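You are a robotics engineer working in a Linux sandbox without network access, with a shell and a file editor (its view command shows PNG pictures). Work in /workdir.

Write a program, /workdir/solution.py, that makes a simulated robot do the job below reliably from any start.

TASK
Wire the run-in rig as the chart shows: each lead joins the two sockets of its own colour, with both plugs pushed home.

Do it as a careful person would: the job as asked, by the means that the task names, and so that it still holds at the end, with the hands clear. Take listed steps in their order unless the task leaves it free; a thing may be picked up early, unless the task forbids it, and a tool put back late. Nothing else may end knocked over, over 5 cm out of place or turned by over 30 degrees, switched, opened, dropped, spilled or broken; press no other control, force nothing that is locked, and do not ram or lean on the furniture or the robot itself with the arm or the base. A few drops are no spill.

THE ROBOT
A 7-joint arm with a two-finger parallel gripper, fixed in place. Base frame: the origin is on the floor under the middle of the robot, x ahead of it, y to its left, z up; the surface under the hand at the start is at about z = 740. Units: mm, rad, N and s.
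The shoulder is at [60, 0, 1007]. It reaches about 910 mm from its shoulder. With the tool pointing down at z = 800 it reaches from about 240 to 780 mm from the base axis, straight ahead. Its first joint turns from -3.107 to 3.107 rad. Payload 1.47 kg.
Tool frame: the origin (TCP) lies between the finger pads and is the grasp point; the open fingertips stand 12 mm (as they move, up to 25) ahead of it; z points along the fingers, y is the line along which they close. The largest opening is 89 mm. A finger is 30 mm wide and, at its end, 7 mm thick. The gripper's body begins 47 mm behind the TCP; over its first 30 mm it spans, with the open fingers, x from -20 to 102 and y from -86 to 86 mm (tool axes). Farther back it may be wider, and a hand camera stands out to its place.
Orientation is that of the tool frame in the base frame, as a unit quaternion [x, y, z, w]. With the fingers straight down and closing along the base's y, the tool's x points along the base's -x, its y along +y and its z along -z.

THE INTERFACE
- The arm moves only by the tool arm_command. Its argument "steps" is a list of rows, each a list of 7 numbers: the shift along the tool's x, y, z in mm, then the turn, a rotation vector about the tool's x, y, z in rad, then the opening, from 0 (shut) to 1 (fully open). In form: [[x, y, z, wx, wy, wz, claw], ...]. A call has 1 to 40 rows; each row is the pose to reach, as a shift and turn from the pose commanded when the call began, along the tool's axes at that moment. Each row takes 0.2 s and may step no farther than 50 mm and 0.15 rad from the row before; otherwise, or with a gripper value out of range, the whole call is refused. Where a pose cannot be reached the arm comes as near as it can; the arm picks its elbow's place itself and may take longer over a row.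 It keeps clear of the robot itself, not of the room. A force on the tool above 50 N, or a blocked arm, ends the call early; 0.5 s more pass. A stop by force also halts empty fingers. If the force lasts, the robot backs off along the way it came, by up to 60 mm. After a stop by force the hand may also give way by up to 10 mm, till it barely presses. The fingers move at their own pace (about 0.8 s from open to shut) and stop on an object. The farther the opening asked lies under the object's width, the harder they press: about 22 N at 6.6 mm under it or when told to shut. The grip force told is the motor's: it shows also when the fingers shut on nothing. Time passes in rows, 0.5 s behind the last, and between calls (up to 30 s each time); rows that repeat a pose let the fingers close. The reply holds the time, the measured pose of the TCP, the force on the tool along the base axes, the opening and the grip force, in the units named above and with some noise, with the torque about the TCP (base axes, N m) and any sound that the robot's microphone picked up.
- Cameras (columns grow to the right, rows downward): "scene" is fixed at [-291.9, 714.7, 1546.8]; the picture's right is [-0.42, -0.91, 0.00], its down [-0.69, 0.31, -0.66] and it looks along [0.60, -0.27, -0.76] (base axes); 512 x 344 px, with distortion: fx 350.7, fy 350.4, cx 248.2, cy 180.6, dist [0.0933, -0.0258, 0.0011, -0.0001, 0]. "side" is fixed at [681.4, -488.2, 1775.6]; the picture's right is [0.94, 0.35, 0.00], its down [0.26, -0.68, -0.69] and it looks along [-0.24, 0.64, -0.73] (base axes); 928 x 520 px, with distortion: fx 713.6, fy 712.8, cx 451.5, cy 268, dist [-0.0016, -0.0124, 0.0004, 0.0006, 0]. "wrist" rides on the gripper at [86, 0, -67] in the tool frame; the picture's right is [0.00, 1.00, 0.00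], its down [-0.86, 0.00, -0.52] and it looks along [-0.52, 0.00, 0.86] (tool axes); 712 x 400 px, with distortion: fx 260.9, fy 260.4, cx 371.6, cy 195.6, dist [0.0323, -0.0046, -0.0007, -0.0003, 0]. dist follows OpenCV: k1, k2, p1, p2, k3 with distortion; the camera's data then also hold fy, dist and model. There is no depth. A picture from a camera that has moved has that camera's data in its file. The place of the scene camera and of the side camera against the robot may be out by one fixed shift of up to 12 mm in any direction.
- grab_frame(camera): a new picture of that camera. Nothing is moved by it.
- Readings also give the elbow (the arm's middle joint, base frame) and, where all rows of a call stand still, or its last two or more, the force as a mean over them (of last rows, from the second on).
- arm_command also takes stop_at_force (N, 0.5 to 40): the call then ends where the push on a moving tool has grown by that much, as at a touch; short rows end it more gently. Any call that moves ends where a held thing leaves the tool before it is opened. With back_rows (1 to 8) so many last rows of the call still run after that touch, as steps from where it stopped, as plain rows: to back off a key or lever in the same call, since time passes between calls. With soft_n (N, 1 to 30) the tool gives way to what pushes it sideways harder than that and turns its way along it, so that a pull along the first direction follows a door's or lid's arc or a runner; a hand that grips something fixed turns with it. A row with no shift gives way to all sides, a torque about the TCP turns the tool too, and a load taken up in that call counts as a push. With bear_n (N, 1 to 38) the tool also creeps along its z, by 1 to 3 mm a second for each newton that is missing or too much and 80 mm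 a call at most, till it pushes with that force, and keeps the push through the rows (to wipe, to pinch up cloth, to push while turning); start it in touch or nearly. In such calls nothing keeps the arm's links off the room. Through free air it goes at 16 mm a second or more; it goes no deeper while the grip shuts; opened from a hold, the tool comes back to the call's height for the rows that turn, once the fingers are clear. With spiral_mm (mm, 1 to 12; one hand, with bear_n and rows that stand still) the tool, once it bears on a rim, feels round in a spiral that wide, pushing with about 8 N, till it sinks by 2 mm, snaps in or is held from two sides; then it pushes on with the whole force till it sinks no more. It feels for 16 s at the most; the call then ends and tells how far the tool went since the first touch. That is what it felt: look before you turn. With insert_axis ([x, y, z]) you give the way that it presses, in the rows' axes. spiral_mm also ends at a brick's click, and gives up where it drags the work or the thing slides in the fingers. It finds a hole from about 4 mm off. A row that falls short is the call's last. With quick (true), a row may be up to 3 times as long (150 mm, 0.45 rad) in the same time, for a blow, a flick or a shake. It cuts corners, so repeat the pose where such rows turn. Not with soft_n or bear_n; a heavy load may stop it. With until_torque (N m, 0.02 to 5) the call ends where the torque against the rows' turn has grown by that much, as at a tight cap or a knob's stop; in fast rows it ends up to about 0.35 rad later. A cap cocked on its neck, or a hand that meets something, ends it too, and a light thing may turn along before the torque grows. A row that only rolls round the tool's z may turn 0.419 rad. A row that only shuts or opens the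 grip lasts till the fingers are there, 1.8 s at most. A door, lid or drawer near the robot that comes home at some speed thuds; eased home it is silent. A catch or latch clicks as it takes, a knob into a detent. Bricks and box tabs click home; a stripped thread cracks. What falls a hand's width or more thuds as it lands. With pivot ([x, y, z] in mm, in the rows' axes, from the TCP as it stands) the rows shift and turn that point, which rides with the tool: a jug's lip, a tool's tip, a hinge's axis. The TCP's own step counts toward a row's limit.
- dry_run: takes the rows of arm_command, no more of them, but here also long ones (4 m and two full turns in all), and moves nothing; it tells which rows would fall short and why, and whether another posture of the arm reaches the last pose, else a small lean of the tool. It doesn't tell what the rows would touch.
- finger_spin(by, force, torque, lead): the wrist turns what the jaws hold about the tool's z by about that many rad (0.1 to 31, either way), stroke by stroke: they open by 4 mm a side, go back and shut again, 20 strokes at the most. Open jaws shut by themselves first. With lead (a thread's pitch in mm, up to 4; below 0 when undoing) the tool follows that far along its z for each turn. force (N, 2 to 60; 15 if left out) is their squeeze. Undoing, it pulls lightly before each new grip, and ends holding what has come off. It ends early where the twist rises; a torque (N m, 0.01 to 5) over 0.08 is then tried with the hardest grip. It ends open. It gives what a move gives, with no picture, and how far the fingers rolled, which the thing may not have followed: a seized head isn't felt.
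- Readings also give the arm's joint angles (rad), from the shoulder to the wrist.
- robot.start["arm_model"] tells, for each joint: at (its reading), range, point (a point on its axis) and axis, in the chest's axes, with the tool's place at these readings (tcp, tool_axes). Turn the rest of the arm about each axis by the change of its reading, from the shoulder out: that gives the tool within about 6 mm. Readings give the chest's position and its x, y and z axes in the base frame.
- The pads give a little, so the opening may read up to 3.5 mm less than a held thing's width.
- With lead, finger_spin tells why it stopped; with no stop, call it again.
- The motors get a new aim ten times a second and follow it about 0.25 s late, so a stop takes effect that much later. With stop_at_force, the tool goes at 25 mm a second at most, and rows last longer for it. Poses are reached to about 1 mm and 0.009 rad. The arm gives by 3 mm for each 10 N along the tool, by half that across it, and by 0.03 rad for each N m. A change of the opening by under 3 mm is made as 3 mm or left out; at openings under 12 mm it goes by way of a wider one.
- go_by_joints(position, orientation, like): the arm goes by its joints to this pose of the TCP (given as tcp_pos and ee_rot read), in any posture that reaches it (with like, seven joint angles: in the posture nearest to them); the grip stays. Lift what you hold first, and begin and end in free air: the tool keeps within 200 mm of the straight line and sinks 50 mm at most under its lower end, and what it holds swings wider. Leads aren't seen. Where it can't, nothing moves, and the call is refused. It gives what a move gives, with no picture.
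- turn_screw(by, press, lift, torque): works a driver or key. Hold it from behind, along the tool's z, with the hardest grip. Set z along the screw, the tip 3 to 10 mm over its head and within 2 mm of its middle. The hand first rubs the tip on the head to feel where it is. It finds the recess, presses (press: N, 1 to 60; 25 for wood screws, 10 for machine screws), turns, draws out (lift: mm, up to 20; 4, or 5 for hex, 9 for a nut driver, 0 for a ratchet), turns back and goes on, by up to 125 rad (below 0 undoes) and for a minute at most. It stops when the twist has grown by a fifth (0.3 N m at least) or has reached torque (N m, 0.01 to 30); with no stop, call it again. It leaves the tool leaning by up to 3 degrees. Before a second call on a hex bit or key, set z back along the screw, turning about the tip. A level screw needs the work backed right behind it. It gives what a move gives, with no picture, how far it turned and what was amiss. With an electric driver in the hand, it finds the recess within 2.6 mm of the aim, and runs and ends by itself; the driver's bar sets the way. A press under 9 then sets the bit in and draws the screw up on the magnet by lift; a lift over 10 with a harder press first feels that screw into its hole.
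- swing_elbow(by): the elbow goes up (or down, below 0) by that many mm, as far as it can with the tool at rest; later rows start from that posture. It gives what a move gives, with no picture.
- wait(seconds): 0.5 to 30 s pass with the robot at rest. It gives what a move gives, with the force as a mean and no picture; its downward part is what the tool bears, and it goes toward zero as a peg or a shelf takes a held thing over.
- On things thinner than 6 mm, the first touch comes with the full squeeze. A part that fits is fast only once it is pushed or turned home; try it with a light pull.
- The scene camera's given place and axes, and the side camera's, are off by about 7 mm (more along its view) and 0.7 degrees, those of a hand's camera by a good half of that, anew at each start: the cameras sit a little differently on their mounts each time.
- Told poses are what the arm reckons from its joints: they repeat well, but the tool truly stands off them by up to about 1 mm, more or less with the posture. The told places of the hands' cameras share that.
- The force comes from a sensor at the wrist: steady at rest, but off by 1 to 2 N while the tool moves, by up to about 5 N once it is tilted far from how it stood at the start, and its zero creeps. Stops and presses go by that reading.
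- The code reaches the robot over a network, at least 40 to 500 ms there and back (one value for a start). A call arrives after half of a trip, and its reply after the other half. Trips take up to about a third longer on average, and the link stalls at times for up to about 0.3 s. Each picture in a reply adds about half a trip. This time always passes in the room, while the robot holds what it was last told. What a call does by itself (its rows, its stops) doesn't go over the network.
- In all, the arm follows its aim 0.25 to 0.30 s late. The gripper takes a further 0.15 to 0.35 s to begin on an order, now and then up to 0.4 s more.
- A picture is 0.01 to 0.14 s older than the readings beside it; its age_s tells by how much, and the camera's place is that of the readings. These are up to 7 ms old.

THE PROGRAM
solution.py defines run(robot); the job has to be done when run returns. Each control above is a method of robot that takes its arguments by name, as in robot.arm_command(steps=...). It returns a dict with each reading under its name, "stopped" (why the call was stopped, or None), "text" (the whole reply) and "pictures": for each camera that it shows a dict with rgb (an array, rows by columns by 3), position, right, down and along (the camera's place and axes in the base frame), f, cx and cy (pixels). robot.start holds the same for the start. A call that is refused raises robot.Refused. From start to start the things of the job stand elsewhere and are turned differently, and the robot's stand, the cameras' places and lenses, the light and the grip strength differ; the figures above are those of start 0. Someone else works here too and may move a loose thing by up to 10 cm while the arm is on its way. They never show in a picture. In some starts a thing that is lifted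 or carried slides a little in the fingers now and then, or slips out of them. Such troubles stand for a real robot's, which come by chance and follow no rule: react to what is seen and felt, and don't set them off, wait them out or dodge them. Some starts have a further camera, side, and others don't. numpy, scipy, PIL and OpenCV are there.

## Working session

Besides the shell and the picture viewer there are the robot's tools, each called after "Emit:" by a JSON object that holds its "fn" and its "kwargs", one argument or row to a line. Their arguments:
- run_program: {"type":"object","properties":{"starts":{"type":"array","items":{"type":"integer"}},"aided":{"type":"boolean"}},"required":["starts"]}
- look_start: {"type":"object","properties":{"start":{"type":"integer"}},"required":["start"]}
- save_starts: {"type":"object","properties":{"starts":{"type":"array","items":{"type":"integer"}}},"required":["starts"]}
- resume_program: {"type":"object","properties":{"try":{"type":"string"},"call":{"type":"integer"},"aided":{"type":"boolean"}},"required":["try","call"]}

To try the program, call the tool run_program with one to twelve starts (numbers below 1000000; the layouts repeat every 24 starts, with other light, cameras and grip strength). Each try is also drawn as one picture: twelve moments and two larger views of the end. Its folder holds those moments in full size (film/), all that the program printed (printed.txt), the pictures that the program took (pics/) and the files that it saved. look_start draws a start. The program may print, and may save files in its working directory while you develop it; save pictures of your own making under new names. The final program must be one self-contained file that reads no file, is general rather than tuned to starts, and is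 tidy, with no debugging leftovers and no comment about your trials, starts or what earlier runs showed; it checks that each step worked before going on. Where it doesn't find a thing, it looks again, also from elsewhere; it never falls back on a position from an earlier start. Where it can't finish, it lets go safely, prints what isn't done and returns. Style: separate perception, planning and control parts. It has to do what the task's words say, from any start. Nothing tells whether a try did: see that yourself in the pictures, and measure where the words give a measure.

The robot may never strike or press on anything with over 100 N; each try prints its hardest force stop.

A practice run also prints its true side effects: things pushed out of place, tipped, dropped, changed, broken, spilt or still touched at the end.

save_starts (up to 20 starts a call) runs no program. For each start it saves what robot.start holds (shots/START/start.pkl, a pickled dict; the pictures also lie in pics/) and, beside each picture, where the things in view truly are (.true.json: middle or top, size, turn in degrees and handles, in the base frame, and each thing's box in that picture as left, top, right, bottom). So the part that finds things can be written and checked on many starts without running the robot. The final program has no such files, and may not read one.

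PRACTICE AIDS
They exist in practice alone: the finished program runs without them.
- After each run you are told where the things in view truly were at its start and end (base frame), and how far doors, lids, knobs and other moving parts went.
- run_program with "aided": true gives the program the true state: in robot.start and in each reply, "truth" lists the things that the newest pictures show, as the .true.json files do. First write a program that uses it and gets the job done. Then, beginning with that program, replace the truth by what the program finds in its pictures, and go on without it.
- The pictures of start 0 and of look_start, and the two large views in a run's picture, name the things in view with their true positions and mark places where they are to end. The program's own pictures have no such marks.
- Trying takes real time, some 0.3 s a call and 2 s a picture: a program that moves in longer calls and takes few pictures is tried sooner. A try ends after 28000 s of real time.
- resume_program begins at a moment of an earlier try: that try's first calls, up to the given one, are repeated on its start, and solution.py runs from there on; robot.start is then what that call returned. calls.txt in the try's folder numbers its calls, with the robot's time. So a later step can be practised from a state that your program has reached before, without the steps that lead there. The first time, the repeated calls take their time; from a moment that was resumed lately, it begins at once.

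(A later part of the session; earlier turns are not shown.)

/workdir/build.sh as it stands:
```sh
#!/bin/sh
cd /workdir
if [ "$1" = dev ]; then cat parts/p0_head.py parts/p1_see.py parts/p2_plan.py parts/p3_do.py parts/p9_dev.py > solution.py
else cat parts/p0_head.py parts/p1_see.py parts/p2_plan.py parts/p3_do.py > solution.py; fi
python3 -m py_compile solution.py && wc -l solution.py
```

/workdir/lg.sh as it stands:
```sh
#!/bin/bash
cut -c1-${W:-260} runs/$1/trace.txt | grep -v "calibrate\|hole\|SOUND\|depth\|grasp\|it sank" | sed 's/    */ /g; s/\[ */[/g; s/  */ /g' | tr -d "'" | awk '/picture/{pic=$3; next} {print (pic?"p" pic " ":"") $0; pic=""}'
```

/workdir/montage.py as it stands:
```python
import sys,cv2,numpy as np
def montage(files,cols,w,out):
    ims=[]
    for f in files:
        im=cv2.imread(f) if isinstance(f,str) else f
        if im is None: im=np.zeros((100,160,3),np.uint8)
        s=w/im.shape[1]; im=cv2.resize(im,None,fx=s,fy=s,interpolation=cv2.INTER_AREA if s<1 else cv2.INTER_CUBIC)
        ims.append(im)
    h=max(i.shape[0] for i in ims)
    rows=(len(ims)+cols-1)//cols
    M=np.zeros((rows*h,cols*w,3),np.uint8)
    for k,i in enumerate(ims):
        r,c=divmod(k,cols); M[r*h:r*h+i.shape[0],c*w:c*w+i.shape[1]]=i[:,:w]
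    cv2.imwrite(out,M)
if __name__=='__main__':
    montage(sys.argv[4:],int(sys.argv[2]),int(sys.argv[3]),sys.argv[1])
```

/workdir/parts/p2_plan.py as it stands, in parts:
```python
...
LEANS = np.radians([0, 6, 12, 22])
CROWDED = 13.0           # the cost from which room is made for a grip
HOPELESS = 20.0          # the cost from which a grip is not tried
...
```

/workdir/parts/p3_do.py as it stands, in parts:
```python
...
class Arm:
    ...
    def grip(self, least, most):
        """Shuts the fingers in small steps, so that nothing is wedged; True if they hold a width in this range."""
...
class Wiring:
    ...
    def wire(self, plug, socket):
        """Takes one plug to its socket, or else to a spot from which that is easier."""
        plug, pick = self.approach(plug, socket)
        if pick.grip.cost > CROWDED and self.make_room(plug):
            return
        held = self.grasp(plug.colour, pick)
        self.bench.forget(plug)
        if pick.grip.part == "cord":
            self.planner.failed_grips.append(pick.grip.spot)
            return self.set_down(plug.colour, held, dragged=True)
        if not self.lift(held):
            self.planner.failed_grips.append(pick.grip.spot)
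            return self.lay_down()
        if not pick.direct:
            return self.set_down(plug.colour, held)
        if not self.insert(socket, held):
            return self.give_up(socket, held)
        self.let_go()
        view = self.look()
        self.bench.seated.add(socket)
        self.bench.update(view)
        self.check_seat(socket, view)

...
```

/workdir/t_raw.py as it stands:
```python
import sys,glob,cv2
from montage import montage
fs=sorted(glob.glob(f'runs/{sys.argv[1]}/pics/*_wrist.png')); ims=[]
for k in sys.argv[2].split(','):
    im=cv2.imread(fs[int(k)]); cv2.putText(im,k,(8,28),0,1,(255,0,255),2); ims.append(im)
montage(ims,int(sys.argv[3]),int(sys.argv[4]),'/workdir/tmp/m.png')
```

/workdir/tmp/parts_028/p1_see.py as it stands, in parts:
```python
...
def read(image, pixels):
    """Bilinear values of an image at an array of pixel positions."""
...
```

View /workdir/tmp/m.png

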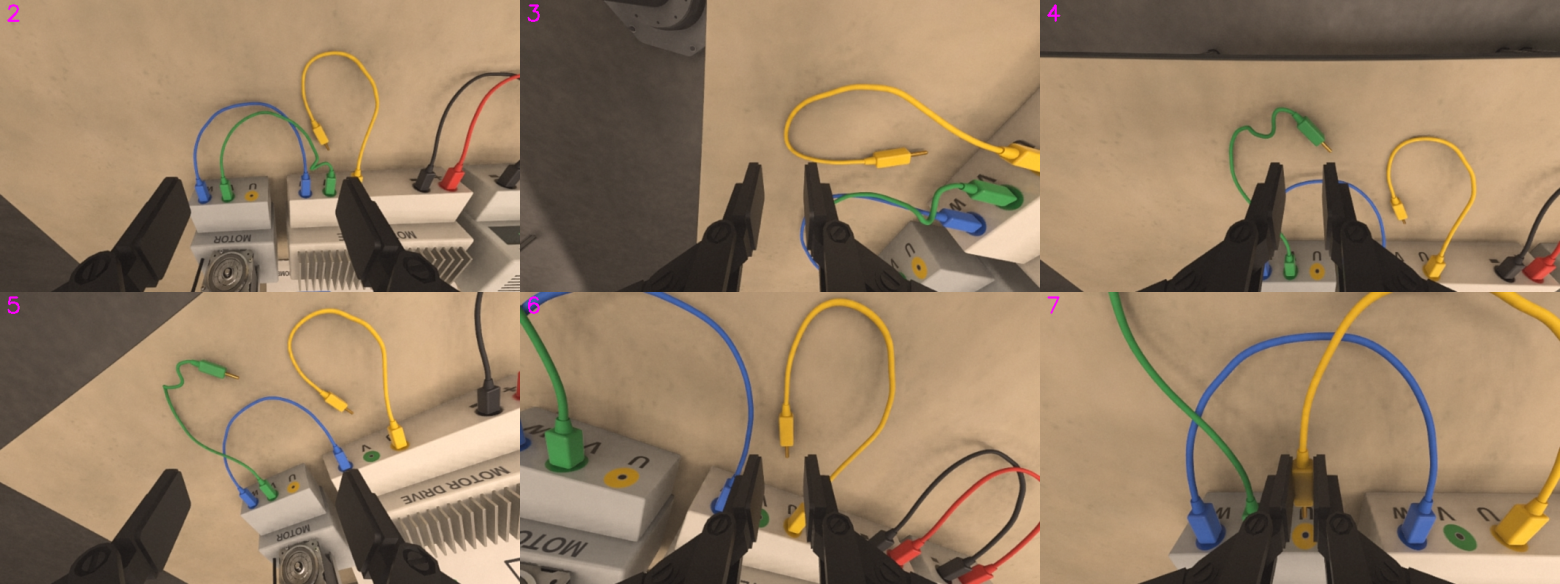

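```bash
cd /workdir; cat t_crowd.py; python3 t_crowd.py | cut -c1-200 | tail -70
```

```text
import glob,re
for f in sorted(glob.glob('runs/02[0-9]_*/trace.txt')):
    L=open(f).read().splitlines(); i=0; blocks=[]; cur=None
    for l in L:
        if ' MOVE (' in l or ' TUG ' in l: cur=[l]; blocks.append(cur)
        elif cur is not None: cur.append(l)
    for b in blocks:
        picks=[l for l in b if ' pick (' in l]
        if not picks: continue
        m=re.search(r"pick \('(\w+)', 'set (\d+)', ([\d.]+), ([\d.]+), 'lean (\d+)', '(\w+)', '(\w*)', '([\d.]+) ([\d.]+)",picks[-1])
        if float(m.group(8))<3.5: continue
        ev=[]
        for l in b:
            if 'STOP' in l: ev.append('stop'+str(round(sum(float(x)**2 for x in re.search(r'\[(.*?)\]',l).group(1).split(','))**.5)))
            if 'SETBACK' in l: ev.append(l.split('SETBACK')[1].strip()[:14])
            if 'SOUND' in l: ev.append(l.split()[-1])
            if 'set down' in l: ev.append('setdown')
            if ' shut ' in l: ev.append('shut'+l.split()[2])
        print(f[5:-10],b[0].split()[0],re.sub(r'\s+',' ',b[0])[6:60],m.group(1,2,4,8,9),' '.join(ev))
020_start103 510.5  MOVE ('black', '[-71.2 13.9 7.3] h-25', '0.88', 3) [' ('body', '8', '5.3', '3.7', '3.7') shut12.9 snap
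020_start103 559.6  MOVE ('yellow', '[-85.1 53.8 7.9] h56', '0.58', 4) [] ('body', '8', '5.3', '8.5', '8.5') a yellow plug 
020_start104 617.8  MOVE ('green', '[-102.7 -5.8 7.2] h66', '0.92', 5) [] ('cord', '129', '0.8', '3.6', '11.6') shut2.8 setdown stop4
021_start102 603.9  MOVE ('green', '[-99.4 -53.9 7.2] h11', '0.98', 8) [] ('body', '8', '5.3', '4.2', '4.2') shut13.2 stop1 snap
021_start105 830.3  MOVE ('yellow', '[-109.3 -42. 6.5] h46', '0.97', 4) [ ('body', '8', '5.3', '4.0', '4.0') shut12.8 snap
021_start121 772.5  MOVE ('green', '[-99.7 -88.2 6.6] h37', '0.97', 5) [] ('body', '8', '5.3', '5.8', '5.8') shut12.7 stop3 stop2 stop5 stop7 stop8 shut13.3 stop8 snap
021_start122 666.4  MOVE ('green', '[-101.2 -70.4 6.7] h23', '0.93', 5) [ ('body', '8', '5.3', '3.6', '3.6') shut12.8 snap
025_start145 618.7  MOVE ('green', '[-110.1 -92.9 6.7] h30', '0.99', 5) [ ('body', '8', '5.3', '5.5', '5.5') shut14.4 stop3 a plug slipped
025_start145 663.0  MOVE ('green', '[-117.1 -84.5 6.5] h35', '0.99', 5) [ ('body', '8', '5.3', '5.7', '5.7') shut12.8 snap
025_start193 656.8  MOVE ('green', '[-100.6 -83.5 6.4] h36', '0.96', 5) [ ('body', '8', '5.3', '5.2', '5.2') shut12.8 snap stop4 stop6 stop7 stop8 stop13 stop10
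025_start777001 645.9  MOVE ('green', '[-100.7 -88.3 6.5] h36', '0.97', 5) [ ('body', '8', '5.3', '5.8', '5.8') shut12.8 stop5 setdown stop7 stop1
025_start777001 839.9  MOVE ('green', '[-165.4 -128.7 6.5] h58', '0.98', 5)  ('body', '8', '1.5', '3.8', '4.2') shut12.8 snap shut13.1
026_start217 684.3  MOVE ('green', '[-98.2 -87.4 6.5] h36', '0.98', 5) [] ('body', '8', '5.3', '5.2', '5.2') shut12.7 stop1 stop2 stop4 stop7 shut12.7 stop2 snap
026_start224 712.4  MOVE ('green', '[-102.1 -7. 6.7] h66', '0.89', 5) [] ('cord', '129', '0.8', '4.4', '12.4') shut3.3 setdown stop4
026_start241 649.5  MOVE ('green', '[-97.7 -87.2 6.5] h36', '0.98', 5) [] ('body', '8', '5.3', '5.2', '5.2') shut12.9 snap stop4 shut13.3
026_start57 785.4  MOVE ('yellow', '[-111. -39.1 6.6] h48', '0.99', 4) [ ('body', '8', '5.3', '4.0', '4.0') shut12.9 snap
026_start78 617.3  MOVE ('green', '[-102. -52.8 6.6] h13', '0.73', 8) [] ('body', '8', '5.3', '5.9', '5.9') shut12.8 snap
027_start217 268.3  MOVE ('green', '[-185.8 20.9 6.6] h86', '0.92', 5) [' ('body', '8', '5.3', '4.5', '4.5') shut13.2 snap
027_start224 585.0  MOVE ('yellow', '[-103.9 -47.1 7.4] h12', '0.99', 7)  ('body', '8', '5.3', '4.1', '4.1') shut14.1 stop5 setdown stop7 stop3
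027_start224 768.4  MOVE ('yellow', '[-97.2 -81.8 6.6] h-24', '0.98', 7)  ('body', '8', '5.3', '5.8', '5.8') stop2 shut15.2 missed a yello
027_start265 263.0  MOVE ('green', '[-188.8 19. 6.6] h85', '0.99', 5) ['g ('body', '8', '5.3', '4.5', '4.5') shut13.3 snap
028_start270 575.4  MOVE ('green', '[-106.5 -58.9 6.4] h9', '0.72', 8) [] ('body', '8', '5.3', '4.7', '4.7') shut12.8 snap
028_start271 518.9  MOVE ('black', '[-71.9 14.2 7.2] h-30', '0.84', 3) [' ('body', '8', '5.3', '5.0', '5.0') shut12.7 snap
028_start271 569.0  MOVE ('yellow', '[-83.9 55.2 7.8] h56', '0.57', 4) [] ('body', '8', '5.3', '8.5', '8.5') a yellow plug 
028_start273 807.1  MOVE ('yellow', '[-109.5 -53.5 6.5] h50', '0.96', 4)  ('cord', '109', '0.8', '4.5', '11.7') shut3.5 setdown
028_start273 865.3  MOVE ('yellow', '[-131.6 -55.6 6.6] h54', '0.98', 4)  ('body', '8', '5.3', '5.4', '5.4') shut12.7 stop2 snap
028_start276 395.8  MOVE ('black', '[-152.4 236.1 6.6] h31', '0.98', 1) [ ('body', '8', '5.3', '4.0', '4.0') shut14.0 stop2 stop1
028_start276 583.8  MOVE ('yellow', '[-105.1 -44. 6.6] h44', '0.90', 4) [ ('body', '8', '5.3', '4.0', '4.0') shut12.8 snap
028_start276 723.5  MOVE ('black', '[-123. 183.9 6.8] h42', '0.90', 1) [] ('body', '8', '5.3', '5.5', '5.5') shut12.8 stop2 snap
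028_start277 586.3  MOVE ('green', '[-26.2 21.1 6.8] h41', '0.97', 5) [] ('cord', '90', '0.8', '7.0', '13.8') shut3.7 setdown stop3
028_start277 635.3  MOVE ('green', '[-36.4 23.2 6.6] h46', '0.77', 5) [] ('cord', '70', '0.8', '11.4', '17.8') shut3.1 setdown stop1
028_start277 697.4  MOVE ('green', '[-39. 20.6 6.5] h44', '0.68', 5) [] ('cord', '90', '0.8', '10.0', '16.8') a green plug i
028_start277 717.0  MOVE ('green', '[-39.7 20.9 6.3] h44', '0.50', 5) [] ('cord', '109', '0.8', '9.7', '16.9') shut3.7 setdown stop5
028_start277 774.0  MOVE ('green', '[-26.5 26.6 6.6] h48', '0.56', 5) [] ('cord', '90', '0.8', '11.9', '18.7') no way to grip
028_start277 851.5  TUG green {'red': 1613, 'black': 527, 'yellow': 1949, ('cord', '154', '0.8', '11.6', '17.8') stop2 shut3.7 setdown stop4 stop1
028_start277 1077.6  TUG green {'red': 1654, 'black': 572, 'yellow': 2117, ('cord', '229', '0.8', '5.9', '19.9') shut2.7 setdown stop5 stop3 stop3
028_start277 1293.5  TUG green {'red': 1628, 'black': 590, 'yellow': 2039, ('cord', '152', '0.8', '12.6', '19.7') shut4.8 setdown stop6 pop
028_start277 1423.8  TUG green {'red': 1665, 'black': 536, 'yellow': 2064, ('cord', '184', '0.8', '11.5', '18.9') stop2 shut3.7 setdown stop3
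029_start277 601.6  MOVE ('green', '[-25. 21.1 6.6] h42', '0.81', 5) [] ('cord', '90', '0.8', '7.0', '13.8') shut13.3 pop setdown
029_start277 671.3  MOVE ('green', '[-27.3 18.2 6.5] h45', '0.73', 5) ['y ('body', '15', '5.3', '4.3', '6.3') shut13.3 snap
```

```bash
cd /workdir; python3 - <<'EOF'
def sub(f,a,b):
    s=open(f).read(); assert s.count(a)==1,(s.count(a),a); open(f,'w').write(s.replace(a,b))
sub('parts/p2_plan.py','CROWDED = 13.0           # the cost from which room is made for a grip','CROWDED = 5.0            # the crowding of a grip from which room is made for it')
sub('parts/p3_do.py','pick.grip.cost > CROWDED','pick.grip.crowding > CROWDED')
EOF
grep "picture" runs/026_start217/trace.txt | awk '$1>680 && $1<705'; python3 mkresume.py 026_start217 "[0,1,2,3,4,6,7,8,9]"
```

```text
 684.3    picture 41 call 279
 700.4    picture 42 call 285
1879 solution.py
```

Emit:
{"fn": "resume_program", "kwargs": {
  "try": "026_start217",
  "call": 279,
  "aided": true
}}

```text
start 217: the program ran to its end; ended at 896 s after 92 calls; force stops 0; side effects: none; picture: runs/032_start217/film.png
truly, at the start (base frame, mm): red lead middle [175.0, 447.0, 744.0]; red plug middle [116.0, 553.0, 746.0], turned 1.0 degrees; red plug middle [236.0, 531.0, 746.0], turned 2.0 degrees; black lead middle [206.0, 475.0, 743.0]; black plug middle [211.0, 588.0, 746.0], turned -34.0 degrees; black plug middle [306.0, 522.0, 746.0], turned -33.0 degrees; yellow lead middle [307.0, 411.0, 743.0]; yellow plug middle [368.0, 513.0, 746.0], turned -70.0 degrees; yellow plug middle [407.0, 403.0, 746.0], turned -70.0 degrees; green lead middle [308.0, 260.0, 742.0]; green plug middle [323.0, 371.0, 747.0], turned -39.0 degrees; green plug middle [413.0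, 299.0, 746.0], turned -39.0 degrees; blue lead middle [579.0, 188.0, 743.0]; blue plug middle [658.0, 267.0, 746.0], turned -76.0 degrees; blue plug middle [686.0, 154.0, 746.0], turned -76.0 degrees
truly, at the end (base frame, mm): red lead middle [255.0, 542.0, 772.0]; red plug middle [281.0, 649.0, 786.0], turned -45.0 degrees; red plug middle [362.0, 568.0, 786.0], turned -45.0 degrees; black lead middle [282.0, 516.0, 770.0]; black plug middle [307.0, 623.0, 786.0], turned -45.0 degrees; black plug middle [389.0, 542.0, 786.0], turned -45.0 degrees; yellow lead middle [460.0, 348.0, 768.0]; yellow plug middle [458.0, 472.0, 786.0], turned -45.0 degrees; yellow plug middle [570.0, 361.0, 786.0], turned -45.0 degrees; green lead middle [478.0, 328.0, 767.0]; green plug middle [484.0, 446.0, 786.0], turned -45.0 degrees; green plug middle [596.0, 335.0, 786.0], turned -45.0 degrees; blue lead middle [502.0, 320.0, 767.0]; blue plug middle [510.0, 420.0, 786.0], turned 14.0 degrees; blue plug middle [622.0, 309.0, 786.0], turned -45.0 degrees
[]
```

```bash
cd /workdir; W=200 ./lg.sh 032_start217 | head -40; python3 t_raw.py 032_start217 2,3,4,5,6,7,8,9,10 3 520
```

```text
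p1  691.0 loose *gre [-99.4 -87.2 6.6] h35 0.98 ; kept 0
 691.0 search green True
 691.0 MOVE (green, [-99.4 -87.2 6.6] h35, 0.98, 5) []
 691.0 pick (body, set 8, 26.0, 5.3, lean 0, direct, , 5.3 5.3 5.9, [-0. 2.5])
 703.2 by joints [1.04, 0.201, -0.34, 1.841, 0.079, 1.114, 2.423]
p2  705.8 loose *gre [-98.4 -85.6 6.6] h34 0.98 ; kept 0
 705.8 pick (body, set 8, 26.0, 5.3, lean 0, direct, , 5.1 5.1 5.2, [-0. 2.5])
 705.8 IN THE WAY green [-98.4 -85.6 6.6] h34 6
 726.7 shut 12.7 True force 27.9
 732.3 set down [-100. -280. 6.5] h0
 747.1 STOP call 22 force [0.2, 1.4, 0.3] 12.7
p3  753.1 loose *blu [-100.3 -266.2 7.1] h-29 0.99 ; kept 1
 753.1 UNPLUGGED 6 True
p4  761.7 loose *gre [-90.3 -102.4 6.5] h18 0.99 ; kept 1
 761.7 search green True
 761.7 MOVE (green, [-90.3 -102.4 6.5] h18, 0.99, 5) [gre>blu]
 761.7 pick (body, set 8, 26.0, 5.3, lean 0, direct, , 1.0 1.0 1.1, [-0. 2.7])
p5  767.9 loose *gre [-90.1 -102. 6.7] h18 0.99 ; kept 1
 767.9 pick (body, set 8, 26.0, 5.3, lean 0, direct, , 1.0 1.0 1.1, [-0. 2.7])
 780.2 shut 12.7 True force 28.0
p6  788.7 pin [0. -0. -0.1] pitch -0.1
p7  800.9 loose ; kept 1
 800.9 gap 5 0.2
 800.9 MOVE (blue, [-100.3 -266.2 7.1] h-29, 0.99, 6) []
 800.9 pick (body, set 8, 21.0, 5.3, lean 0, direct, , 4.8 5.2 5.4, [-0.5 3. ])
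p8  812.5 loose *blu [-99.9 -265. 6.9] h-37 0.99 ; kept 0
 812.5 pick (body, set 15, 21.0, 1.5, lean 0, direct, , 2.5 3.8 4.1, [-0.7 3. ])
 825.1 shut 12.7 True force 27.9
p9  838.3 pin [0.3 -0. 0.4] pitch 0.4
p10  850.8 loose ; kept 0
 850.8 gap 6 0.1
 850.8 MOVE None []
p11  858.8 gap 8 0.0
 858.8 gap 9 -0.4
 858.8 gap 7 -0.1
p12  866.7 gap 4 -0.1
 866.7 gap 5 -0.2
 866.7 gap 6 -0.4
p13  874.6 gap 2 0.2
 874.6 gap 3 0.5
```

View /workdir/tmp/m.png

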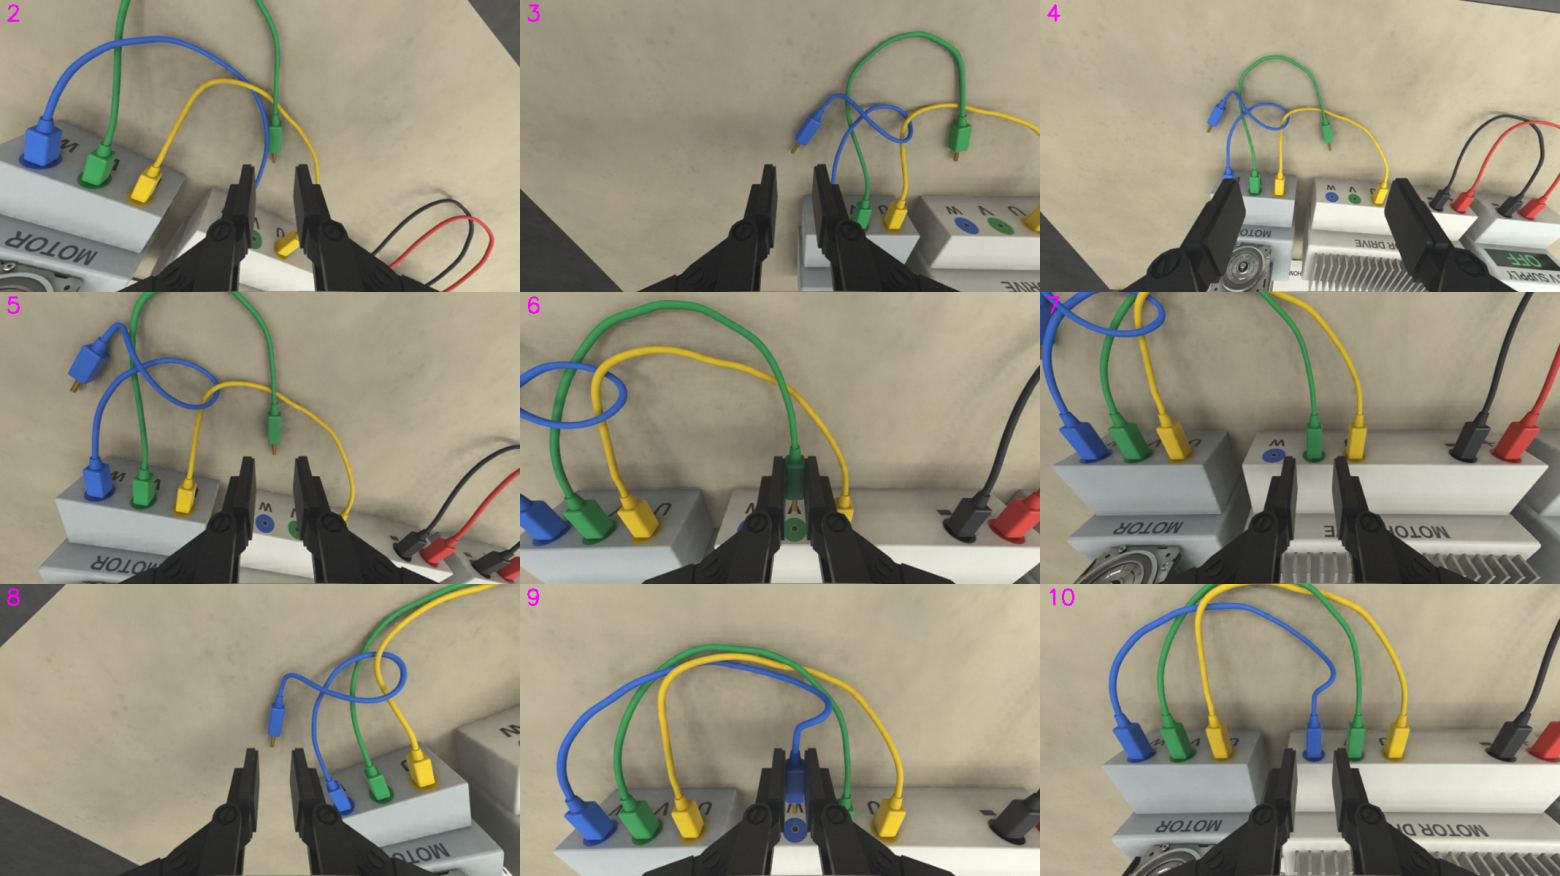

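```bash
cd /workdir; ./build.sh dev
```

```text
1879 solution.py
```

Emit:
{"fn": "run_program", "kwargs": {
  "starts": [289,313,294,295,296,297,300,301],
  "aided": true
}}

```text
start 289: the program ran to its end; ended at 785 s after 317 calls; force stops 0; side effects: none; picture: runs/033_start289/film.png
truly, at the start (base frame, mm): red lead middle [175.0, 447.0, 744.0]; red plug middle [116.0, 553.0, 746.0], turned 1.0 degrees; red plug middle [236.0, 531.0, 746.0], turned 2.0 degrees; black lead middle [206.0, 475.0, 743.0]; black plug middle [211.0, 588.0, 746.0], turned -34.0 degrees; black plug middle [306.0, 522.0, 746.0], turned -33.0 degrees; yellow lead middle [307.0, 411.0, 743.0]; yellow plug middle [368.0, 513.0, 746.0], turned -70.0 degrees; yellow plug middle [407.0, 403.0, 746.0], turned -70.0 degrees; green lead middle [308.0, 260.0, 742.0]; green plug middle [323.0, 371.0, 747.0], turned -39.0 degrees; green plug middle [413.0, 299.0, 746.0], turned -39.0 degrees; blue lead middle [579.0, 188.0, 743.0]; blue plug middle [658.0, 267.0, 746.0], turned -76.0 degrees; blue plug middle [686.0, 154.0, 746.0], turned -76.0 degrees
truly, at the end (base frame, mm): red lead middle [255.0, 542.0, 772.0]; red plug middle [281.0, 649.0, 786.0], turned -45.0 degrees; red plug middle [363.0, 568.0, 786.0], turned -45.0 degrees; black lead middle [282.0, 516.0, 770.0]; black plug middle [307.0, 623.0, 786.0], turned -45.0 degrees; black plug middle [389.0, 542.0, 786.0], turned -45.0 degrees; yellow lead middle [461.0, 345.0, 775.0]; yellow plug middle [458.0, 473.0, 786.0], turned -45.0 degrees; yellow plug middle [570.0, 361.0, 786.0], turned -45.0 degrees; green lead middle [476.0, 326.0, 773.0]; green plug middle [484.0, 446.0, 786.0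], turned -45.0 degrees; green plug middle [596.0, 335.0, 786.0], turned -45.0 degrees; blue lead middle [503.0, 301.0, 771.0]; blue plug middle [510.0, 420.0, 786.0], turned -45.0 degrees; blue plug middle [622.0, 308.0, 786.0], turned -45.0 degrees
All ten plugs are home.

start 313: the program ran to its end; ended at 766 s after 344 calls; force stops 0; side effects: none; picture: runs/033_start313/film.png
truly, at the start (base frame, mm): red lead middle [175.0, 447.0, 744.0]; red plug middle [116.0, 553.0, 746.0], turned 1.0 degrees; red plug middle [236.0, 531.0, 746.0], turned 2.0 degrees; black lead middle [206.0, 475.0, 743.0]; black plug middle [211.0, 588.0, 746.0], turned -34.0 degrees; black plug middle [306.0, 522.0, 746.0], turned -33.0 degrees; yellow lead middle [307.0, 411.0, 743.0]; yellow plug middle [368.0, 513.0, 746.0], turned -70.0 degrees; yellow plug middle [407.0, 403.0, 746.0], turned -70.0 degrees; green lead middle [308.0, 260.0, 742.0]; green plug middle [323.0, 371.0, 747.0], turned -39.0 degrees; green plug middle [413.0, 299.0, 746.0], turned -39.0 degrees; blue lead middle [579.0, 188.0, 743.0]; blue plug middle [658.0, 267.0, 746.0], turned -76.0 degrees; blue plug middle [686.0, 154.0, 746.0], turned -76.0 degrees
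truly, at the end (base frame, mm): red lead middle [255.0, 542.0, 772.0]; red plug middle [281.0, 649.0, 786.0], turned -45.0 degrees; red plug middle [362.0, 568.0, 786.0], turned -45.0 degrees; black lead middle [281.0, 516.0, 770.0]; black plug middle [307.0, 623.0, 786.0], turned -45.0 degrees; black plug middle [389.0, 542.0, 786.0], turned -45.0 degrees; yellow lead middle [461.0, 345.0, 774.0]; yellow plug middle [458.0, 472.0, 786.0], turned -45.0 degrees; yellow plug middle [570.0, 361.0, 786.0], turned -45.0 degrees; green lead middle [476.0, 327.0, 771.0]; green plug middle [484.0, 446.0, 786.0], turned -45.0 degrees; green plug middle [596.0, 335.0, 786.0], turned -45.0 degrees; blue lead middle [502.0, 300.0, 774.0]; blue plug middle [510.0, 420.0, 786.0], turned -45.0 degrees; blue plug middle [622.0, 308.0, 786.0], turned -45.0 degrees
All ten plugs are home.

start 294: the program ran to its end; ended at 892 s after 380 calls; force stops 0; side effects: none; picture: runs/033_start294/film.png
truly, at the start (base frame, mm): red lead middle [194.0, 585.0, 743.0]; red plug middle [155.0, 690.0, 746.0], turned -11.0 degrees; red plug middle [269.0, 668.0, 746.0], turned -11.0 degrees; black lead middle [301.0, 428.0, 743.0]; black plug middle [292.0, 540.0, 746.0], turned -27.0 degrees; black plug middle [396.0, 487.0, 746.0], turned -27.0 degrees; yellow lead middle [440.0, 243.0, 743.0]; yellow plug middle [488.0, 344.0, 746.0], turned -57.0 degrees; yellow plug middle [551.0, 246.0, 746.0], turned -57.0 degrees; green lead middle [345.0, 205.0, 740.0]; green plug middle [385.0, 309.0, 746.0], turned -52.0 degrees; green plug middle [457.0, 218.0, 747.0], turned -52.0 degrees; blue lead middle [680.0, 53.0, 743.0]; blue plug middle [711.0, 160.0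, 746.0], turned -47.0 degrees; blue plug middle [790.0, 75.0, 746.0], turned -47.0 degrees
truly, at the end (base frame, mm): red lead middle [326.0, 472.0, 771.0]; red plug middle [352.0, 579.0, 786.0], turned -45.0 degrees; red plug middle [433.0, 497.0, 786.0], turned -45.0 degrees; black lead middle [353.0, 445.0, 769.0]; black plug middle [378.0, 552.0, 786.0], turned -45.0 degrees; black plug middle [459.0, 471.0, 786.0], turned -45.0 degrees; yellow lead middle [528.0, 282.0, 762.0]; yellow plug middle [529.0, 402.0, 786.0], turned -45.0 degrees; yellow plug middle [641.0, 290.0, 786.0], turned -45.0 degrees; green lead middle [553.0, 252.0, 778.0]; green plug middle [555.0, 375.0, 786.0], turned -45.0 degrees; green plug middle [667.0, 264.0, 786.0], turned -45.0 degrees; blue lead middle [581.0, 263.0, 773.0]; blue plug middle [581.0, 349.0, 786.0], turned 118.0 degrees; blue plug middle [693.0, 238.0, 786.0], turned -45.0 degrees
All ten plugs are home.

start 295: the program ran to its end; ended at 957 s after 387 calls; force stops 0; side effects: none; picture: runs/033_start295/film.png
truly, at the start (base frame, mm): red lead middle [192.0, 342.0, 743.0]; red plug middle [145.0, 443.0, 746.0], turned -6.0 degrees; red plug middle [260.0, 431.0, 746.0], turned -6.0 degrees; black lead middle [412.0, 192.0, 743.0]; black plug middle [371.0, 294.0, 746.0], turned -10.0 degrees; black plug middle [485.0, 280.0, 746.0], turned -12.0 degrees; yellow lead middle [439.0, 221.0, 744.0]; yellow plug middle [457.0, 332.0, 746.0], turned -40.0 degrees; yellow plug middle [545.0, 256.0, 746.0], turned -39.0 degrees; green lead middle [548.0, 102.0, 743.0]; green plug middle [577.0, 210.0, 746.0], turned -46.0 degrees; green plug middle [657.0, 126.0, 746.0],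 turned -46.0 degrees; blue lead middle [714.0, -29.0, 743.0]; blue plug middle [700.0, 82.0, 746.0], turned -24.0 degrees; blue plug middle [806.0, 34.0, 746.0], turned -24.0 degrees
truly, at the end (base frame, mm): red lead middle [413.0, 369.0, 781.0]; red plug middle [387.0, 472.0, 786.0], turned -45.0 degrees; red plug middle [469.0, 391.0, 786.0], turned 58.0 degrees; black lead middle [387.0, 339.0, 773.0]; black plug middle [413.0, 446.0, 786.0], turned -45.0 degrees; black plug middle [495.0, 365.0, 786.0], turned -45.0 degrees; yellow lead middle [556.0, 176.0, 772.0]; yellow plug middle [564.0, 296.0, 786.0], turned -45.0 degrees; yellow plug middle [676.0, 184.0, 786.0], turned -45.0 degrees; green lead middle [583.0, 150.0, 770.0]; green plug middle [590.0, 270.0, 786.0], turned -45.0 degrees; green plug middle [702.0, 158.0, 786.0], turned -45.0 degrees; blue lead middle [608.0, 124.0, 774.0]; blue plug middle [617.0, 243.0, 786.0], turned -45.0 degrees; blue plug middle [728.0, 132.0, 786.0], turned -45.0 degrees
Trying again: a yellow plug is not where it was seen
Trying again: a yellow plug is not where it was seen
Trying again: a yellow plug is not where it was seen
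Trying again: a yellow plug is not where it was seen
Trying again: a yellow plug is not where it was seen
Trying again: a yellow plug is not where it was seen
All ten plugs are home.

start 296: the program ran to its end; ended at 1130 s after 486 calls; force stops 0; side effects: none; picture: runs/033_start296/film.png
truly, at the start (base frame, mm): red lead middle [89.0, 590.0, 743.0]; red plug middle [126.0, 695.0, 746.0], turned -50.0 degrees; red plug middle [200.0, 606.0, 746.0], turned -50.0 degrees; black lead middle [212.0, 431.0, 743.0]; black plug middle [254.0, 535.0, 746.0], turned -53.0 degrees; black plug middle [323.0, 442.0, 746.0], turned -53.0 degrees; yellow lead middle [356.0, 291.0, 743.0]; yellow plug middle [354.0, 402.0, 746.0], turned -28.0 degrees; yellow plug middle [456.0, 345.0, 746.0], turned -33.0 degrees; green lead middle [383.0, 275.0, 744.0]; green plug middle [400.0, 385.0, 746.0], turned -39.0 degrees; green plug middle [489.0, 311.0, 746.0], turned -41.0 degrees; blue lead middle [564.0, 173.0, 743.0]; blue plug middle [552.0, 284.0, 746.0], turned -25.0 degrees; blue plug middle [657.0, 234.0, 746.0], turned -25.0 degrees
truly, at the end (base frame, mm): red lead middle [290.0, 507.0, 772.0]; red plug middle [317.0, 614.0, 786.0], turned -45.0 degrees; red plug middle [398.0, 532.0, 786.0], turned -45.0 degrees; black lead middle [317.0, 481.0, 771.0]; black plug middle [343.0, 588.0, 786.0], turned -45.0 degrees; black plug middle [424.0, 506.0, 786.0], turned -45.0 degrees; yellow lead middle [521.0, 315.0, 781.0]; yellow plug middle [494.0, 437.0, 786.0], turned -45.0 degrees; yellow plug middle [605.0, 325.0, 786.0], turned -168.0 degrees; green lead middle [520.0, 294.0, 774.0]; green plug middle [520.0, 411.0,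 786.0], turned -45.0 degrees; green plug middle [631.0, 299.0, 786.0], turned -45.0 degrees; blue lead middle [540.0, 267.0, 764.0]; blue plug middle [546.0, 385.0, 786.0], turned -45.0 degrees; blue plug middle [658.0, 273.0, 786.0], turned -45.0 degrees
Trying again: missed a yellow plug
Trying again: missed a yellow plug
Trying again: missed a yellow plug
All ten plugs are home.

start 297: the program ran to its end; ended at 958 s after 423 calls; force stops 0; side effects: none; picture: runs/033_start297/film.png
truly, at the start (base frame, mm): red lead middle [104.0, 576.0, 743.0]; red plug middle [65.0, 681.0, 746.0], turned -10.0 degrees; red plug middle [179.0, 660.0, 746.0], turned -10.0 degrees; black lead middle [231.0, 391.0, 743.0]; black plug middle [247.0, 502.0, 746.0], turned -40.0 degrees; black plug middle [337.0, 428.0, 746.0], turned -40.0 degrees; yellow lead middle [411.0, 266.0, 743.0]; yellow plug middle [414.0, 373.0, 746.0], turned -28.0 degrees; yellow plug middle [516.0, 318.0, 746.0], turned -28.0 degrees; green lead middle [342.0, 202.0, 743.0]; green plug middle [368.0, 311.0, 746.0], turned -45.0 degrees; green plug middle [450.0, 229.0, 746.0], turned -45.0 degrees; blue lead middle [622.0, 139.0, 743.0]; blue plug middle [619.0, 250.0, 746.0], turned -29.0 degrees; blue plug middle [720.0, 194.0, 746.0], turned -29.0 degrees
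truly, at the end (base frame, mm): red lead middle [219.0, 507.0, 772.0]; red plug middle [246.0, 614.0, 786.0], turned -45.0 degrees; red plug middle [327.0, 533.0, 786.0], turned -45.0 degrees; black lead middle [246.0, 481.0, 771.0]; black plug middle [272.0, 588.0, 786.0], turned -45.0 degrees; black plug middle [353.0, 506.0, 786.0], turned -45.0 degrees; yellow lead middle [407.0, 334.0, 774.0]; yellow plug middle [423.0, 437.0, 786.0], turned -45.0 degrees; yellow plug middle [534.0, 325.0, 786.0], turned -45.0 degrees; green lead middle [441.0, 291.0, 773.0]; green plug middle [449.0, 411.0, 786.0], turned -45.0 degrees; green plug middle [561.0, 299.0, 786.0], turned -45.0 degrees; blue lead middle [481.0, 267.0, 783.0]; blue plug middle [587.0, 273.0, 786.0], turned -45.0 degrees; blue plug middle [475.0, 385.0, 786.0], turned -45.0 degrees
Trying again: a yellow plug is not where it was seen
Trying again: no way to grip a yellow plug
Trying again: no way to grip a yellow plug
Trying again: no way to grip a yellow plug
All ten plugs are home.

start 300: the program ran to its end; ended at 1148 s after 441 calls; force stops 0; side effects: none; picture: runs/033_start300/film.png
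truly, at the start (base frame, mm): red lead middle [174.0, 376.0, 743.0]; red plug middle [179.0, 487.0, 746.0], turned -34.0 degrees; red plug middle [276.0, 423.0, 746.0], turned -34.0 degrees; black lead middle [237.0, 329.0, 744.0]; black plug middle [217.0, 439.0, 746.0], turned -21.0 degrees; black plug middle [326.0, 397.0, 746.0], turned -21.0 degrees; yellow lead middle [358.0, 323.0, 743.0]; yellow plug middle [434.0, 403.0, 746.0], turned -74.0 degrees; yellow plug middle [467.0, 291.0, 746.0], turned -75.0 degrees; green lead middle [391.0, 215.0, 744.0]; green plug middle [424.0, 322.0, 747.0], turned -47.0 degrees; green plug middle [501.0, 237.0, 746.0], turned -48.0 degrees; blue lead middle [714.0, 14.0, 743.0]; blue plug middle [687.0, 123.0, 746.0], turned -17.0 degrees; blue plug middle [798.0, 89.0, 746.0], turned -17.0 degrees
truly, at the end (base frame, mm): red lead middle [283.0, 449.0, 766.0]; red plug middle [317.0, 543.0, 786.0], turned -45.0 degrees; red plug middle [398.0, 462.0, 786.0], turned -45.0 degrees; black lead middle [319.0, 408.0, 771.0]; black plug middle [343.0, 517.0, 786.0], turned -45.0 degrees; black plug middle [424.0, 436.0, 786.0], turned -45.0 degrees; yellow lead middle [481.0, 267.0, 793.0]; yellow plug middle [605.0, 255.0, 786.0], turned -45.0 degrees; yellow plug middle [493.0, 366.0, 786.0], turned 91.0 degrees; green lead middle [512.0, 221.0, 771.0]; green plug middle [520.0, 340.0, 786.0], turned -45.0 degrees; green plug middle [631.0, 229.0, 786.0], turned -45.0 degrees; blue lead middle [538.0, 194.0, 773.0]; blue plug middle [546.0, 314.0, 786.0], turned -45.0 degrees; blue plug middle [658.0, 202.0, 786.0], turned -45.0 degrees
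Trying again: missed a black plug
Trying again: could not get over a plug
Trying again: could not get over a plug
All ten plugs are home.

start 301: the program ran to its end; ended at 855 s after 340 calls; force stops 0; side effects: none; picture: runs/033_start301/film.png
truly, at the start (base frame, mm): red lead middle [91.0, 448.0, 743.0]; red plug middle [98.0, 560.0, 746.0], turned -35.0 degrees; red plug middle [193.0, 494.0, 746.0], turned -35.0 degrees; black lead middle [196.0, 315.0, 742.0]; black plug middle [188.0, 427.0, 746.0], turned -27.0 degrees; black plug middle [291.0, 373.0, 747.0], turned -27.0 degrees; yellow lead middle [244.0, 443.0, 744.0]; yellow plug middle [259.0, 557.0, 746.0], turned -42.0 degrees; yellow plug middle [345.0, 480.0, 746.0], turned -42.0 degrees; green lead middle [313.0, 365.0, 743.0]; green plug middle [386.0, 450.0, 746.0], turned -72.0 degrees; green plug middle [422.0, 340.0, 746.0], turned -72.0 degrees; blue lead middle [543.0, 115.0, 743.0]; blue plug middle [568.0, 224.0, 746.0], turned -44.0 degrees; blue plug middle [651.0, 143.0, 746.0], turned -44.0 degrees
truly, at the end (base frame, mm): red lead middle [220.0, 507.0, 770.0]; red plug middle [246.0, 614.0, 786.0], turned -45.0 degrees; red plug middle [327.0, 533.0, 786.0], turned -45.0 degrees; black lead middle [246.0, 480.0, 773.0]; black plug middle [272.0, 588.0, 786.0], turned -45.0 degrees; black plug middle [353.0, 506.0, 786.0], turned -45.0 degrees; yellow lead middle [420.0, 317.0, 768.0]; yellow plug middle [423.0, 437.0, 786.0], turned -45.0 degrees; yellow plug middle [534.0, 325.0, 786.0], turned -45.0 degrees; green lead middle [440.0, 293.0, 770.0]; green plug middle [449.0, 411.0, 786.0], turned -45.0 degrees; green plug middle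 [561.0, 299.0, 786.0], turned -45.0 degrees; blue lead middle [467.0, 265.0, 773.0]; blue plug middle [475.0, 385.0, 786.0], turned -45.0 degrees; blue plug middle [587.0, 273.0, 786.0], turned -45.0 degrees
All ten plugs are home.
```

```bash
cd /workdir; for s in 289 313 294 295 296 297 300 301; do echo == $s; W=150 ./lg.sh 033_start$s | grep "IN THE\|UNPL\|SETB\|TUG\|STOP" | head -40; done
```

```text
== 289
 275.6 STOP call 107 stopped in row 1: the held thing left the tool; the commanded pose is now the measured one [-0.3, -0.1, 0.6] 18.3
== 313
 144.1 STOP call 58 stopped in row 1: the held thing left the tool; the commanded pose is now the measured one [0.4, -0.1, -0.2] 13.2
== 294
 538.8 IN THE WAY green [-98. -62.1 6.9] h23 4
 588.6 UNPLUGGED 4 True
 635.7 STOP call 274 force [1.1, 3.4, 0.0] 3.9
== 295
 609.4 SETBACK a yellow plug is not where it was seen
 641.3 SETBACK a yellow plug is not where it was seen
 682.6 SETBACK a yellow plug is not where it was seen
 712.2 SETBACK a yellow plug is not where it was seen
 732.4 SETBACK a yellow plug is not where it was seen
 752.4 SETBACK a yellow plug is not where it was seen
 778.5 TUG yellow {red: 1669, black: 1356, yellow: 2481, green: 2101, blue: 2153} [([-69.5 59.9 29.9] h72, False, np.float64(2.1), np.fl
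== 296
 598.5 STOP call 248 force [-1.0, 4.1, -2.2] 13.7
 604.3 STOP call 250 force [0.7, 5.8, -3.8] 13.7
 605.9 STOP call 251 force [-0.1, 0.1, -0.3] 12.7
 606.6 STOP call 252 force [0.1, -0.5, 0.3] 2.9
 704.9 STOP call 296 force [1.4, 3.3, 0.2] 1.6
 728.6 STOP call 307 force [1.0, 0.8, 1.9] 27.2
 733.9 SETBACK missed a yellow plug
 737.2 IN THE WAY yellow [-125.1 -3.1 6.7] h71 5
 784.0 UNPLUGGED 5 True
 816.9 SETBACK missed a yellow plug
 820.1 IN THE WAY yellow [-132.3 -1.9 6.9] h83 None
 835.6 SETBACK missed a yellow plug
 866.0 STOP call 367 force [-0.7, 3.3, -1.1] 12.7
 874.0 STOP call 369 force [4.0, 3.4, -1.9] 13.3
 879.9 STOP call 371 force [-0.2, -0.4, 0.8] 12.7
 911.8 STOP call 385 force [-0.6, 3.3, -1.0] 13.3
 920.3 STOP call 387 force [0.2, -0.5, -0.2] 13.3
 924.2 STOP call 388 force [0.2, -0.5, 0.9] 13.3
== 297
 557.6 SETBACK a yellow plug is not where it was seen
 574.2 SETBACK no way to grip a yellow plug
 651.0 SETBACK no way to grip a yellow plug
 671.3 SETBACK no way to grip a yellow plug
== 300
 163.6 STOP call 60 stopped in row 1: the held thing left the tool; the commanded pose is now the measured one [0.1, -0.3, 0.2] 12.7
 709.3 STOP call 272 force [0.1, -0.9, 1.2] 26.4
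 714.9 SETBACK missed a black plug
 726.1 IN THE WAY black [-116.4 218.5 7.1] h35 0
 780.0 UNPLUGGED 0 True
 809.2 SETBACK could not get over a plug
 814.7 SETBACK could not get over a plug
== 301
 526.5 IN THE WAY green [-26. 19.1 6.7] h41 4
 574.9 STOP call 222 force [-0.5, 0.0, -0.5] 12.8
 581.2 UNPLUGGED 4 True
```

```bash
cd /workdir; W=170 ./lg.sh 033_start296 | awk '{t=($1 ~ /^p/)?$2:$1} t>500 && t<1050' | head -110
```

```text
 509.1 by joints [0.607, 0.738, 1.068, 1.396, -0.641, 1.381, -2.943]
p33  511.7 loose *red [-100.7 301.7 6.8] h40 0.99 ; kept 2
 511.7 pick (body, set 8, 26.0, 1.5, lean 0, direct, , 0.0 0.0 0.2, [0.6 -3. ])
 525.5 shut 12.7 True force 27.8
p34  534.5 pin [-0.2 -0. 0. ] pitch 0.2
 544.4 SPIRAL
p35  552.0 loose ; kept 2
 552.0 gap 0 0.1
 552.0 MOVE (yellow, [-104.9 -46.7 6.7] h10, 0.99, 7) []
 552.0 pick (body, set 15, 21.0, 1.5, lean 0, direct, , 1.5 2.8 3.3, [-0. 2.9])
 566.9 by joints [1.061, 0.152, -0.367, 1.902, 0.059, 1.1, 2.852]
p36  569.5 loose *yel [-137.1 64.2 6.8] h16 0.99 | *yel [-104.6 -47.2 6.7] h12 0.99 ; kept 0
 569.5 pick (body, set 8, 26.0, 5.3, lean 0, direct, , 4.0 4.0 4.0, [-0. 2.9])
 591.5 shut 14.0 True force 28.2
 598.5 STOP call 248 force [-1.0, 4.1, -2.2] 13.7
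 599.4 set down [-160. -60. 6.5] h0
 604.3 STOP call 250 force [0.7, 5.8, -3.8] 13.7
 605.9 STOP call 251 force [-0.1, 0.1, -0.3] 12.7
 606.6 STOP call 252 force [0.1, -0.5, 0.3] 2.9
p37  610.0 loose *yel [-135.5 64.3 6.8] h30 0.99 | *yel [-85.4 -55. 6.7] h22 0.99 ; kept 0
 610.0 MOVE (yellow, [-135.5 64.3 6.8] h30, 0.99, 4) []
 610.0 pick (body, set 8, 26.0, 1.5, lean 0, direct, , 0.0 0.0 0.1, [-0. 2.8])
p38  620.5 loose *yel [-135.7 64.8 6.8] h30 0.99 | *yel [-86.4 -54.6 6.9] h23 0.99 ; kept 0
 620.5 pick (body, set 8, 26.0, 1.5, lean 0, direct, , 0.0 0.0 0.1, [-0. 2.8])
 634.2 shut 12.7 True force 27.8
p39  644.7 pin [-0.3 -0. -0. ] pitch 0.2
p40  657.3 loose *yel [-83.3 -55.8 7.2] h23 0.98 ; kept 0
 657.3 gap 4 0.0
 657.3 MOVE (yellow, [-83.3 -55.8 7.2] h23, 0.98, 7) []
 657.3 pick (body, set 8, 21.0, 1.5, lean 0, direct, , 7.7 8.1 8.1, [-0. 2.7])
p41  666.3 loose *yel [-83.7 -56.3 6.8] h23 0.99 ; kept 0
 666.3 pick (cord, set 89, 26.0, 0.8, lean 0, STAGE, , 0.4 7.2 7.7, [-0.3 3. ])
 678.2 by joints [2.079, 0.75, -1.731, 2.033, 0.763, 1.34, 2.538]
p42  680.7 loose ; kept 1
 693.8 shut 2.0 True force 28.1
 693.8 set down [-160. -20. 6.5] h65
 704.9 STOP call 296 force [1.4, 3.3, 0.2] 1.6
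p43  714.5 loose *yel [-123.4 -4.1 6.6] h64 0.86 ; kept 0
 714.5 MOVE (yellow, [-123.4 -4.1 6.6] h64, 0.86, 7) []
 714.5 pick (body, set 8, 26.0, 5.3, lean 0, direct, , 2.5 2.5 2.5, [-0. 2.])
p44  723.5 loose *yel [-123.8 -3.9 6.7] h64 0.88 ; kept 0
 723.5 pick (body, set 8, 26.0, 5.3, lean 0, direct, , 2.5 2.5 2.5, [-0. 2.])
 728.6 STOP call 307 force [1.0, 0.8, 1.9] 27.2
p45  733.9 loose *yel [-124.9 -3.3 6.7] h71 0.88 ; kept 0
 733.9 SETBACK missed a yellow plug
 733.9 MOVE (yellow, [-124.9 -3.3 6.7] h71, 0.88, 7) []
 733.9 pick (body, set 8, 26.0, 5.3, lean 0, direct, , 6.0 6.0 6.0, [-0. 1.9])
p46  737.2 loose *yel [-125.1 -3.1 6.7] h71 0.88 ; kept 0
 737.2 pick (body, set 8, 26.0, 5.3, lean 0, direct, , 6.0 6.0 6.0, [-0. 1.9])
 737.2 IN THE WAY yellow [-125.1 -3.1 6.7] h71 5
 758.4 shut 13.3 True force 27.6
 764.0 set down [-200. -160. 6.5] h0
p47  784.0 loose *gre [-197. -153.5 6.6] h40 0.98 ; kept 1
 784.0 UNPLUGGED 5 True
 796.6 by joints [0.62, 0.115, -0.07, 1.937, 0.005, 1.089, 2.981]
p48  798.8 loose *yel [-124. -3.1 6.7] h71 0.88 | *gre [-198. -153.3 6.7] h40 0.98 ; kept 0
 798.8 search yellow True
 798.8 MOVE (yellow, [-124. -3.1 6.7] h71, 0.88, 7) []
 798.8 pick (body, set 8, 26.0, 5.3, lean 0, direct, , 2.5 2.5 2.5, [-0. 1.9])
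p49  806.1 loose *yel [-125.3 -3.1 6.7] h71 0.88 ; kept 1
 806.1 pick (body, set 8, 26.0, 5.3, lean 0, direct, , 2.5 2.5 2.5, [-0. 1.9])
p50  816.9 loose *yel [-132.4 -1.9 6.9] h82 0.89 ; kept 1
 816.9 SETBACK missed a yellow plug
 816.9 MOVE (yellow, [-132.4 -1.9 6.9] h82, 0.89, 7) []
 816.9 pick (body, set 8, 26.0, 5.3, lean 0, direct, , 5.9 5.9 5.9, [-0. 1.7])
p51  820.1 loose *yel [-132.3 -1.9 6.9] h83 0.89 ; kept 1
 820.1 pick (body, set 8, 26.0, 5.3, lean 0, direct, , 5.9 5.9 5.9, [-0. 1.7])
 820.1 IN THE WAY yellow [-132.3 -1.9 6.9] h83 None
 828.6 shut 15.2 False force 7.8
p52  835.6 loose *yel [-129.6 1.3 6.7] h106 0.92 ; kept 1
 835.6 SETBACK missed a yellow plug
 835.6 MOVE (yellow, [-129.6 1.3 6.7] h106, 0.92, 7) []
 835.6 pick (body, set 8, 26.0, 5.3, lean 0, direct, , 4.8 4.8 4.8, [-0. 1.3])
p53  845.9 loose *yel [-130.1 0.9 6.8] h106 0.82 ; kept 1
 845.9 pick (body, set 8, 26.0, 5.3, lean 0, direct, , 4.8 4.8 4.8, [-0. 1.3])
 858.4 shut 13.3 True force 28.4
 866.0 STOP call 367 force [-0.7, 3.3, -1.1] 12.7
 866.9 set down [-120. 20. 6.5] h0
 874.0 STOP call 369 force [4.0, 3.4, -1.9] 13.3
 879.9 STOP call 371 force [-0.2, -0.4, 0.8] 12.7
p54  885.8 loose *yel [-85.8 0.9 7. ] h14 0.88 ; kept 1
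 885.8 MOVE (yellow, [-85.8 0.9 7. ] h14, 0.88, 7) []
 885.8 pick (body, set 15, 26.0, 5.3, lean 0, direct, , 4.6 5.5 5.5, [-0. 2.9])
p55  890.6 loose *yel [-85.7 0.8 7. ] h14 0.88 ; kept 1
 890.6 pick (body, set 15, 26.0, 5.3, lean 0, direct, , 4.6 5.5 5.5, [-0. 2.9])
 903.5 shut 13.3 True force 27.7
 911.8 STOP call 385 force [-0.6, 3.3, -1.0] 13.3
 912.9 set down [-160. -40. 6.5] h0
 920.3 STOP call 387 force [0.2, -0.5, -0.2] 13.3
 924.2 STOP call 388 force [0.2, -0.5, 0.9] 13.3
p56  930.1 loose *yel [-110.9 -65.2 7. ] h-4 0.79 | *gre [-198.4 -153.7 7.3] h40 0.98 ; kept 0
 930.1 MOVE (yellow, [-110.9 -65.2 7. ] h-4, 0.79, 7) []
 930.1 pick (body, set 8, 26.0, 5.3, lean 0, direct, , 3.3 3.3 3.3, [-0.2 3. ])
p57  935.0 loose *yel [-111.1 -65.2 7.3] h-4 0.78 ; kept 1
 935.0 pick (body, set 8, 26.0, 5.3, lean 0, direct, , 3.3 3.3 3.3, [-0.2 3. ])
 948.9 shut 12.7 True force 27.7
p58  959.4 pin [2.7 -0. -0.3] pitch -2.1
p59  971.8 loose ; kept 1
 971.8 gap 7 0.1
 971.8 MOVE (green, [-198.4 -153.7 7.3] h40, 0.98, 5) []
 971.8 pick (body, set 8, 26.0, 5.3, lean 0, direct, , 2.5 2.5 2.5, [-0. 2.1])
p60  980.6 loose *gre [-197.9 -153.5 6.7] h40 0.98 ; kept 0
 980.6 pick (body, set 8, 26.0, 1.5, lean 0, direct, , 0.0 0.0 0.0, [-0. 2.1])
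 993.5 shut 12.7 True force 27.4
p61 1006.9 pin [-0.1 0. 0.1] pitch 0.2
1017.1 SPIRAL
p62 1024.9 loose ; kept 0
1024.9 gap 5 -0.2
1024.9 MOVE None []
p63 1033.5 gap 8 -0.2
```

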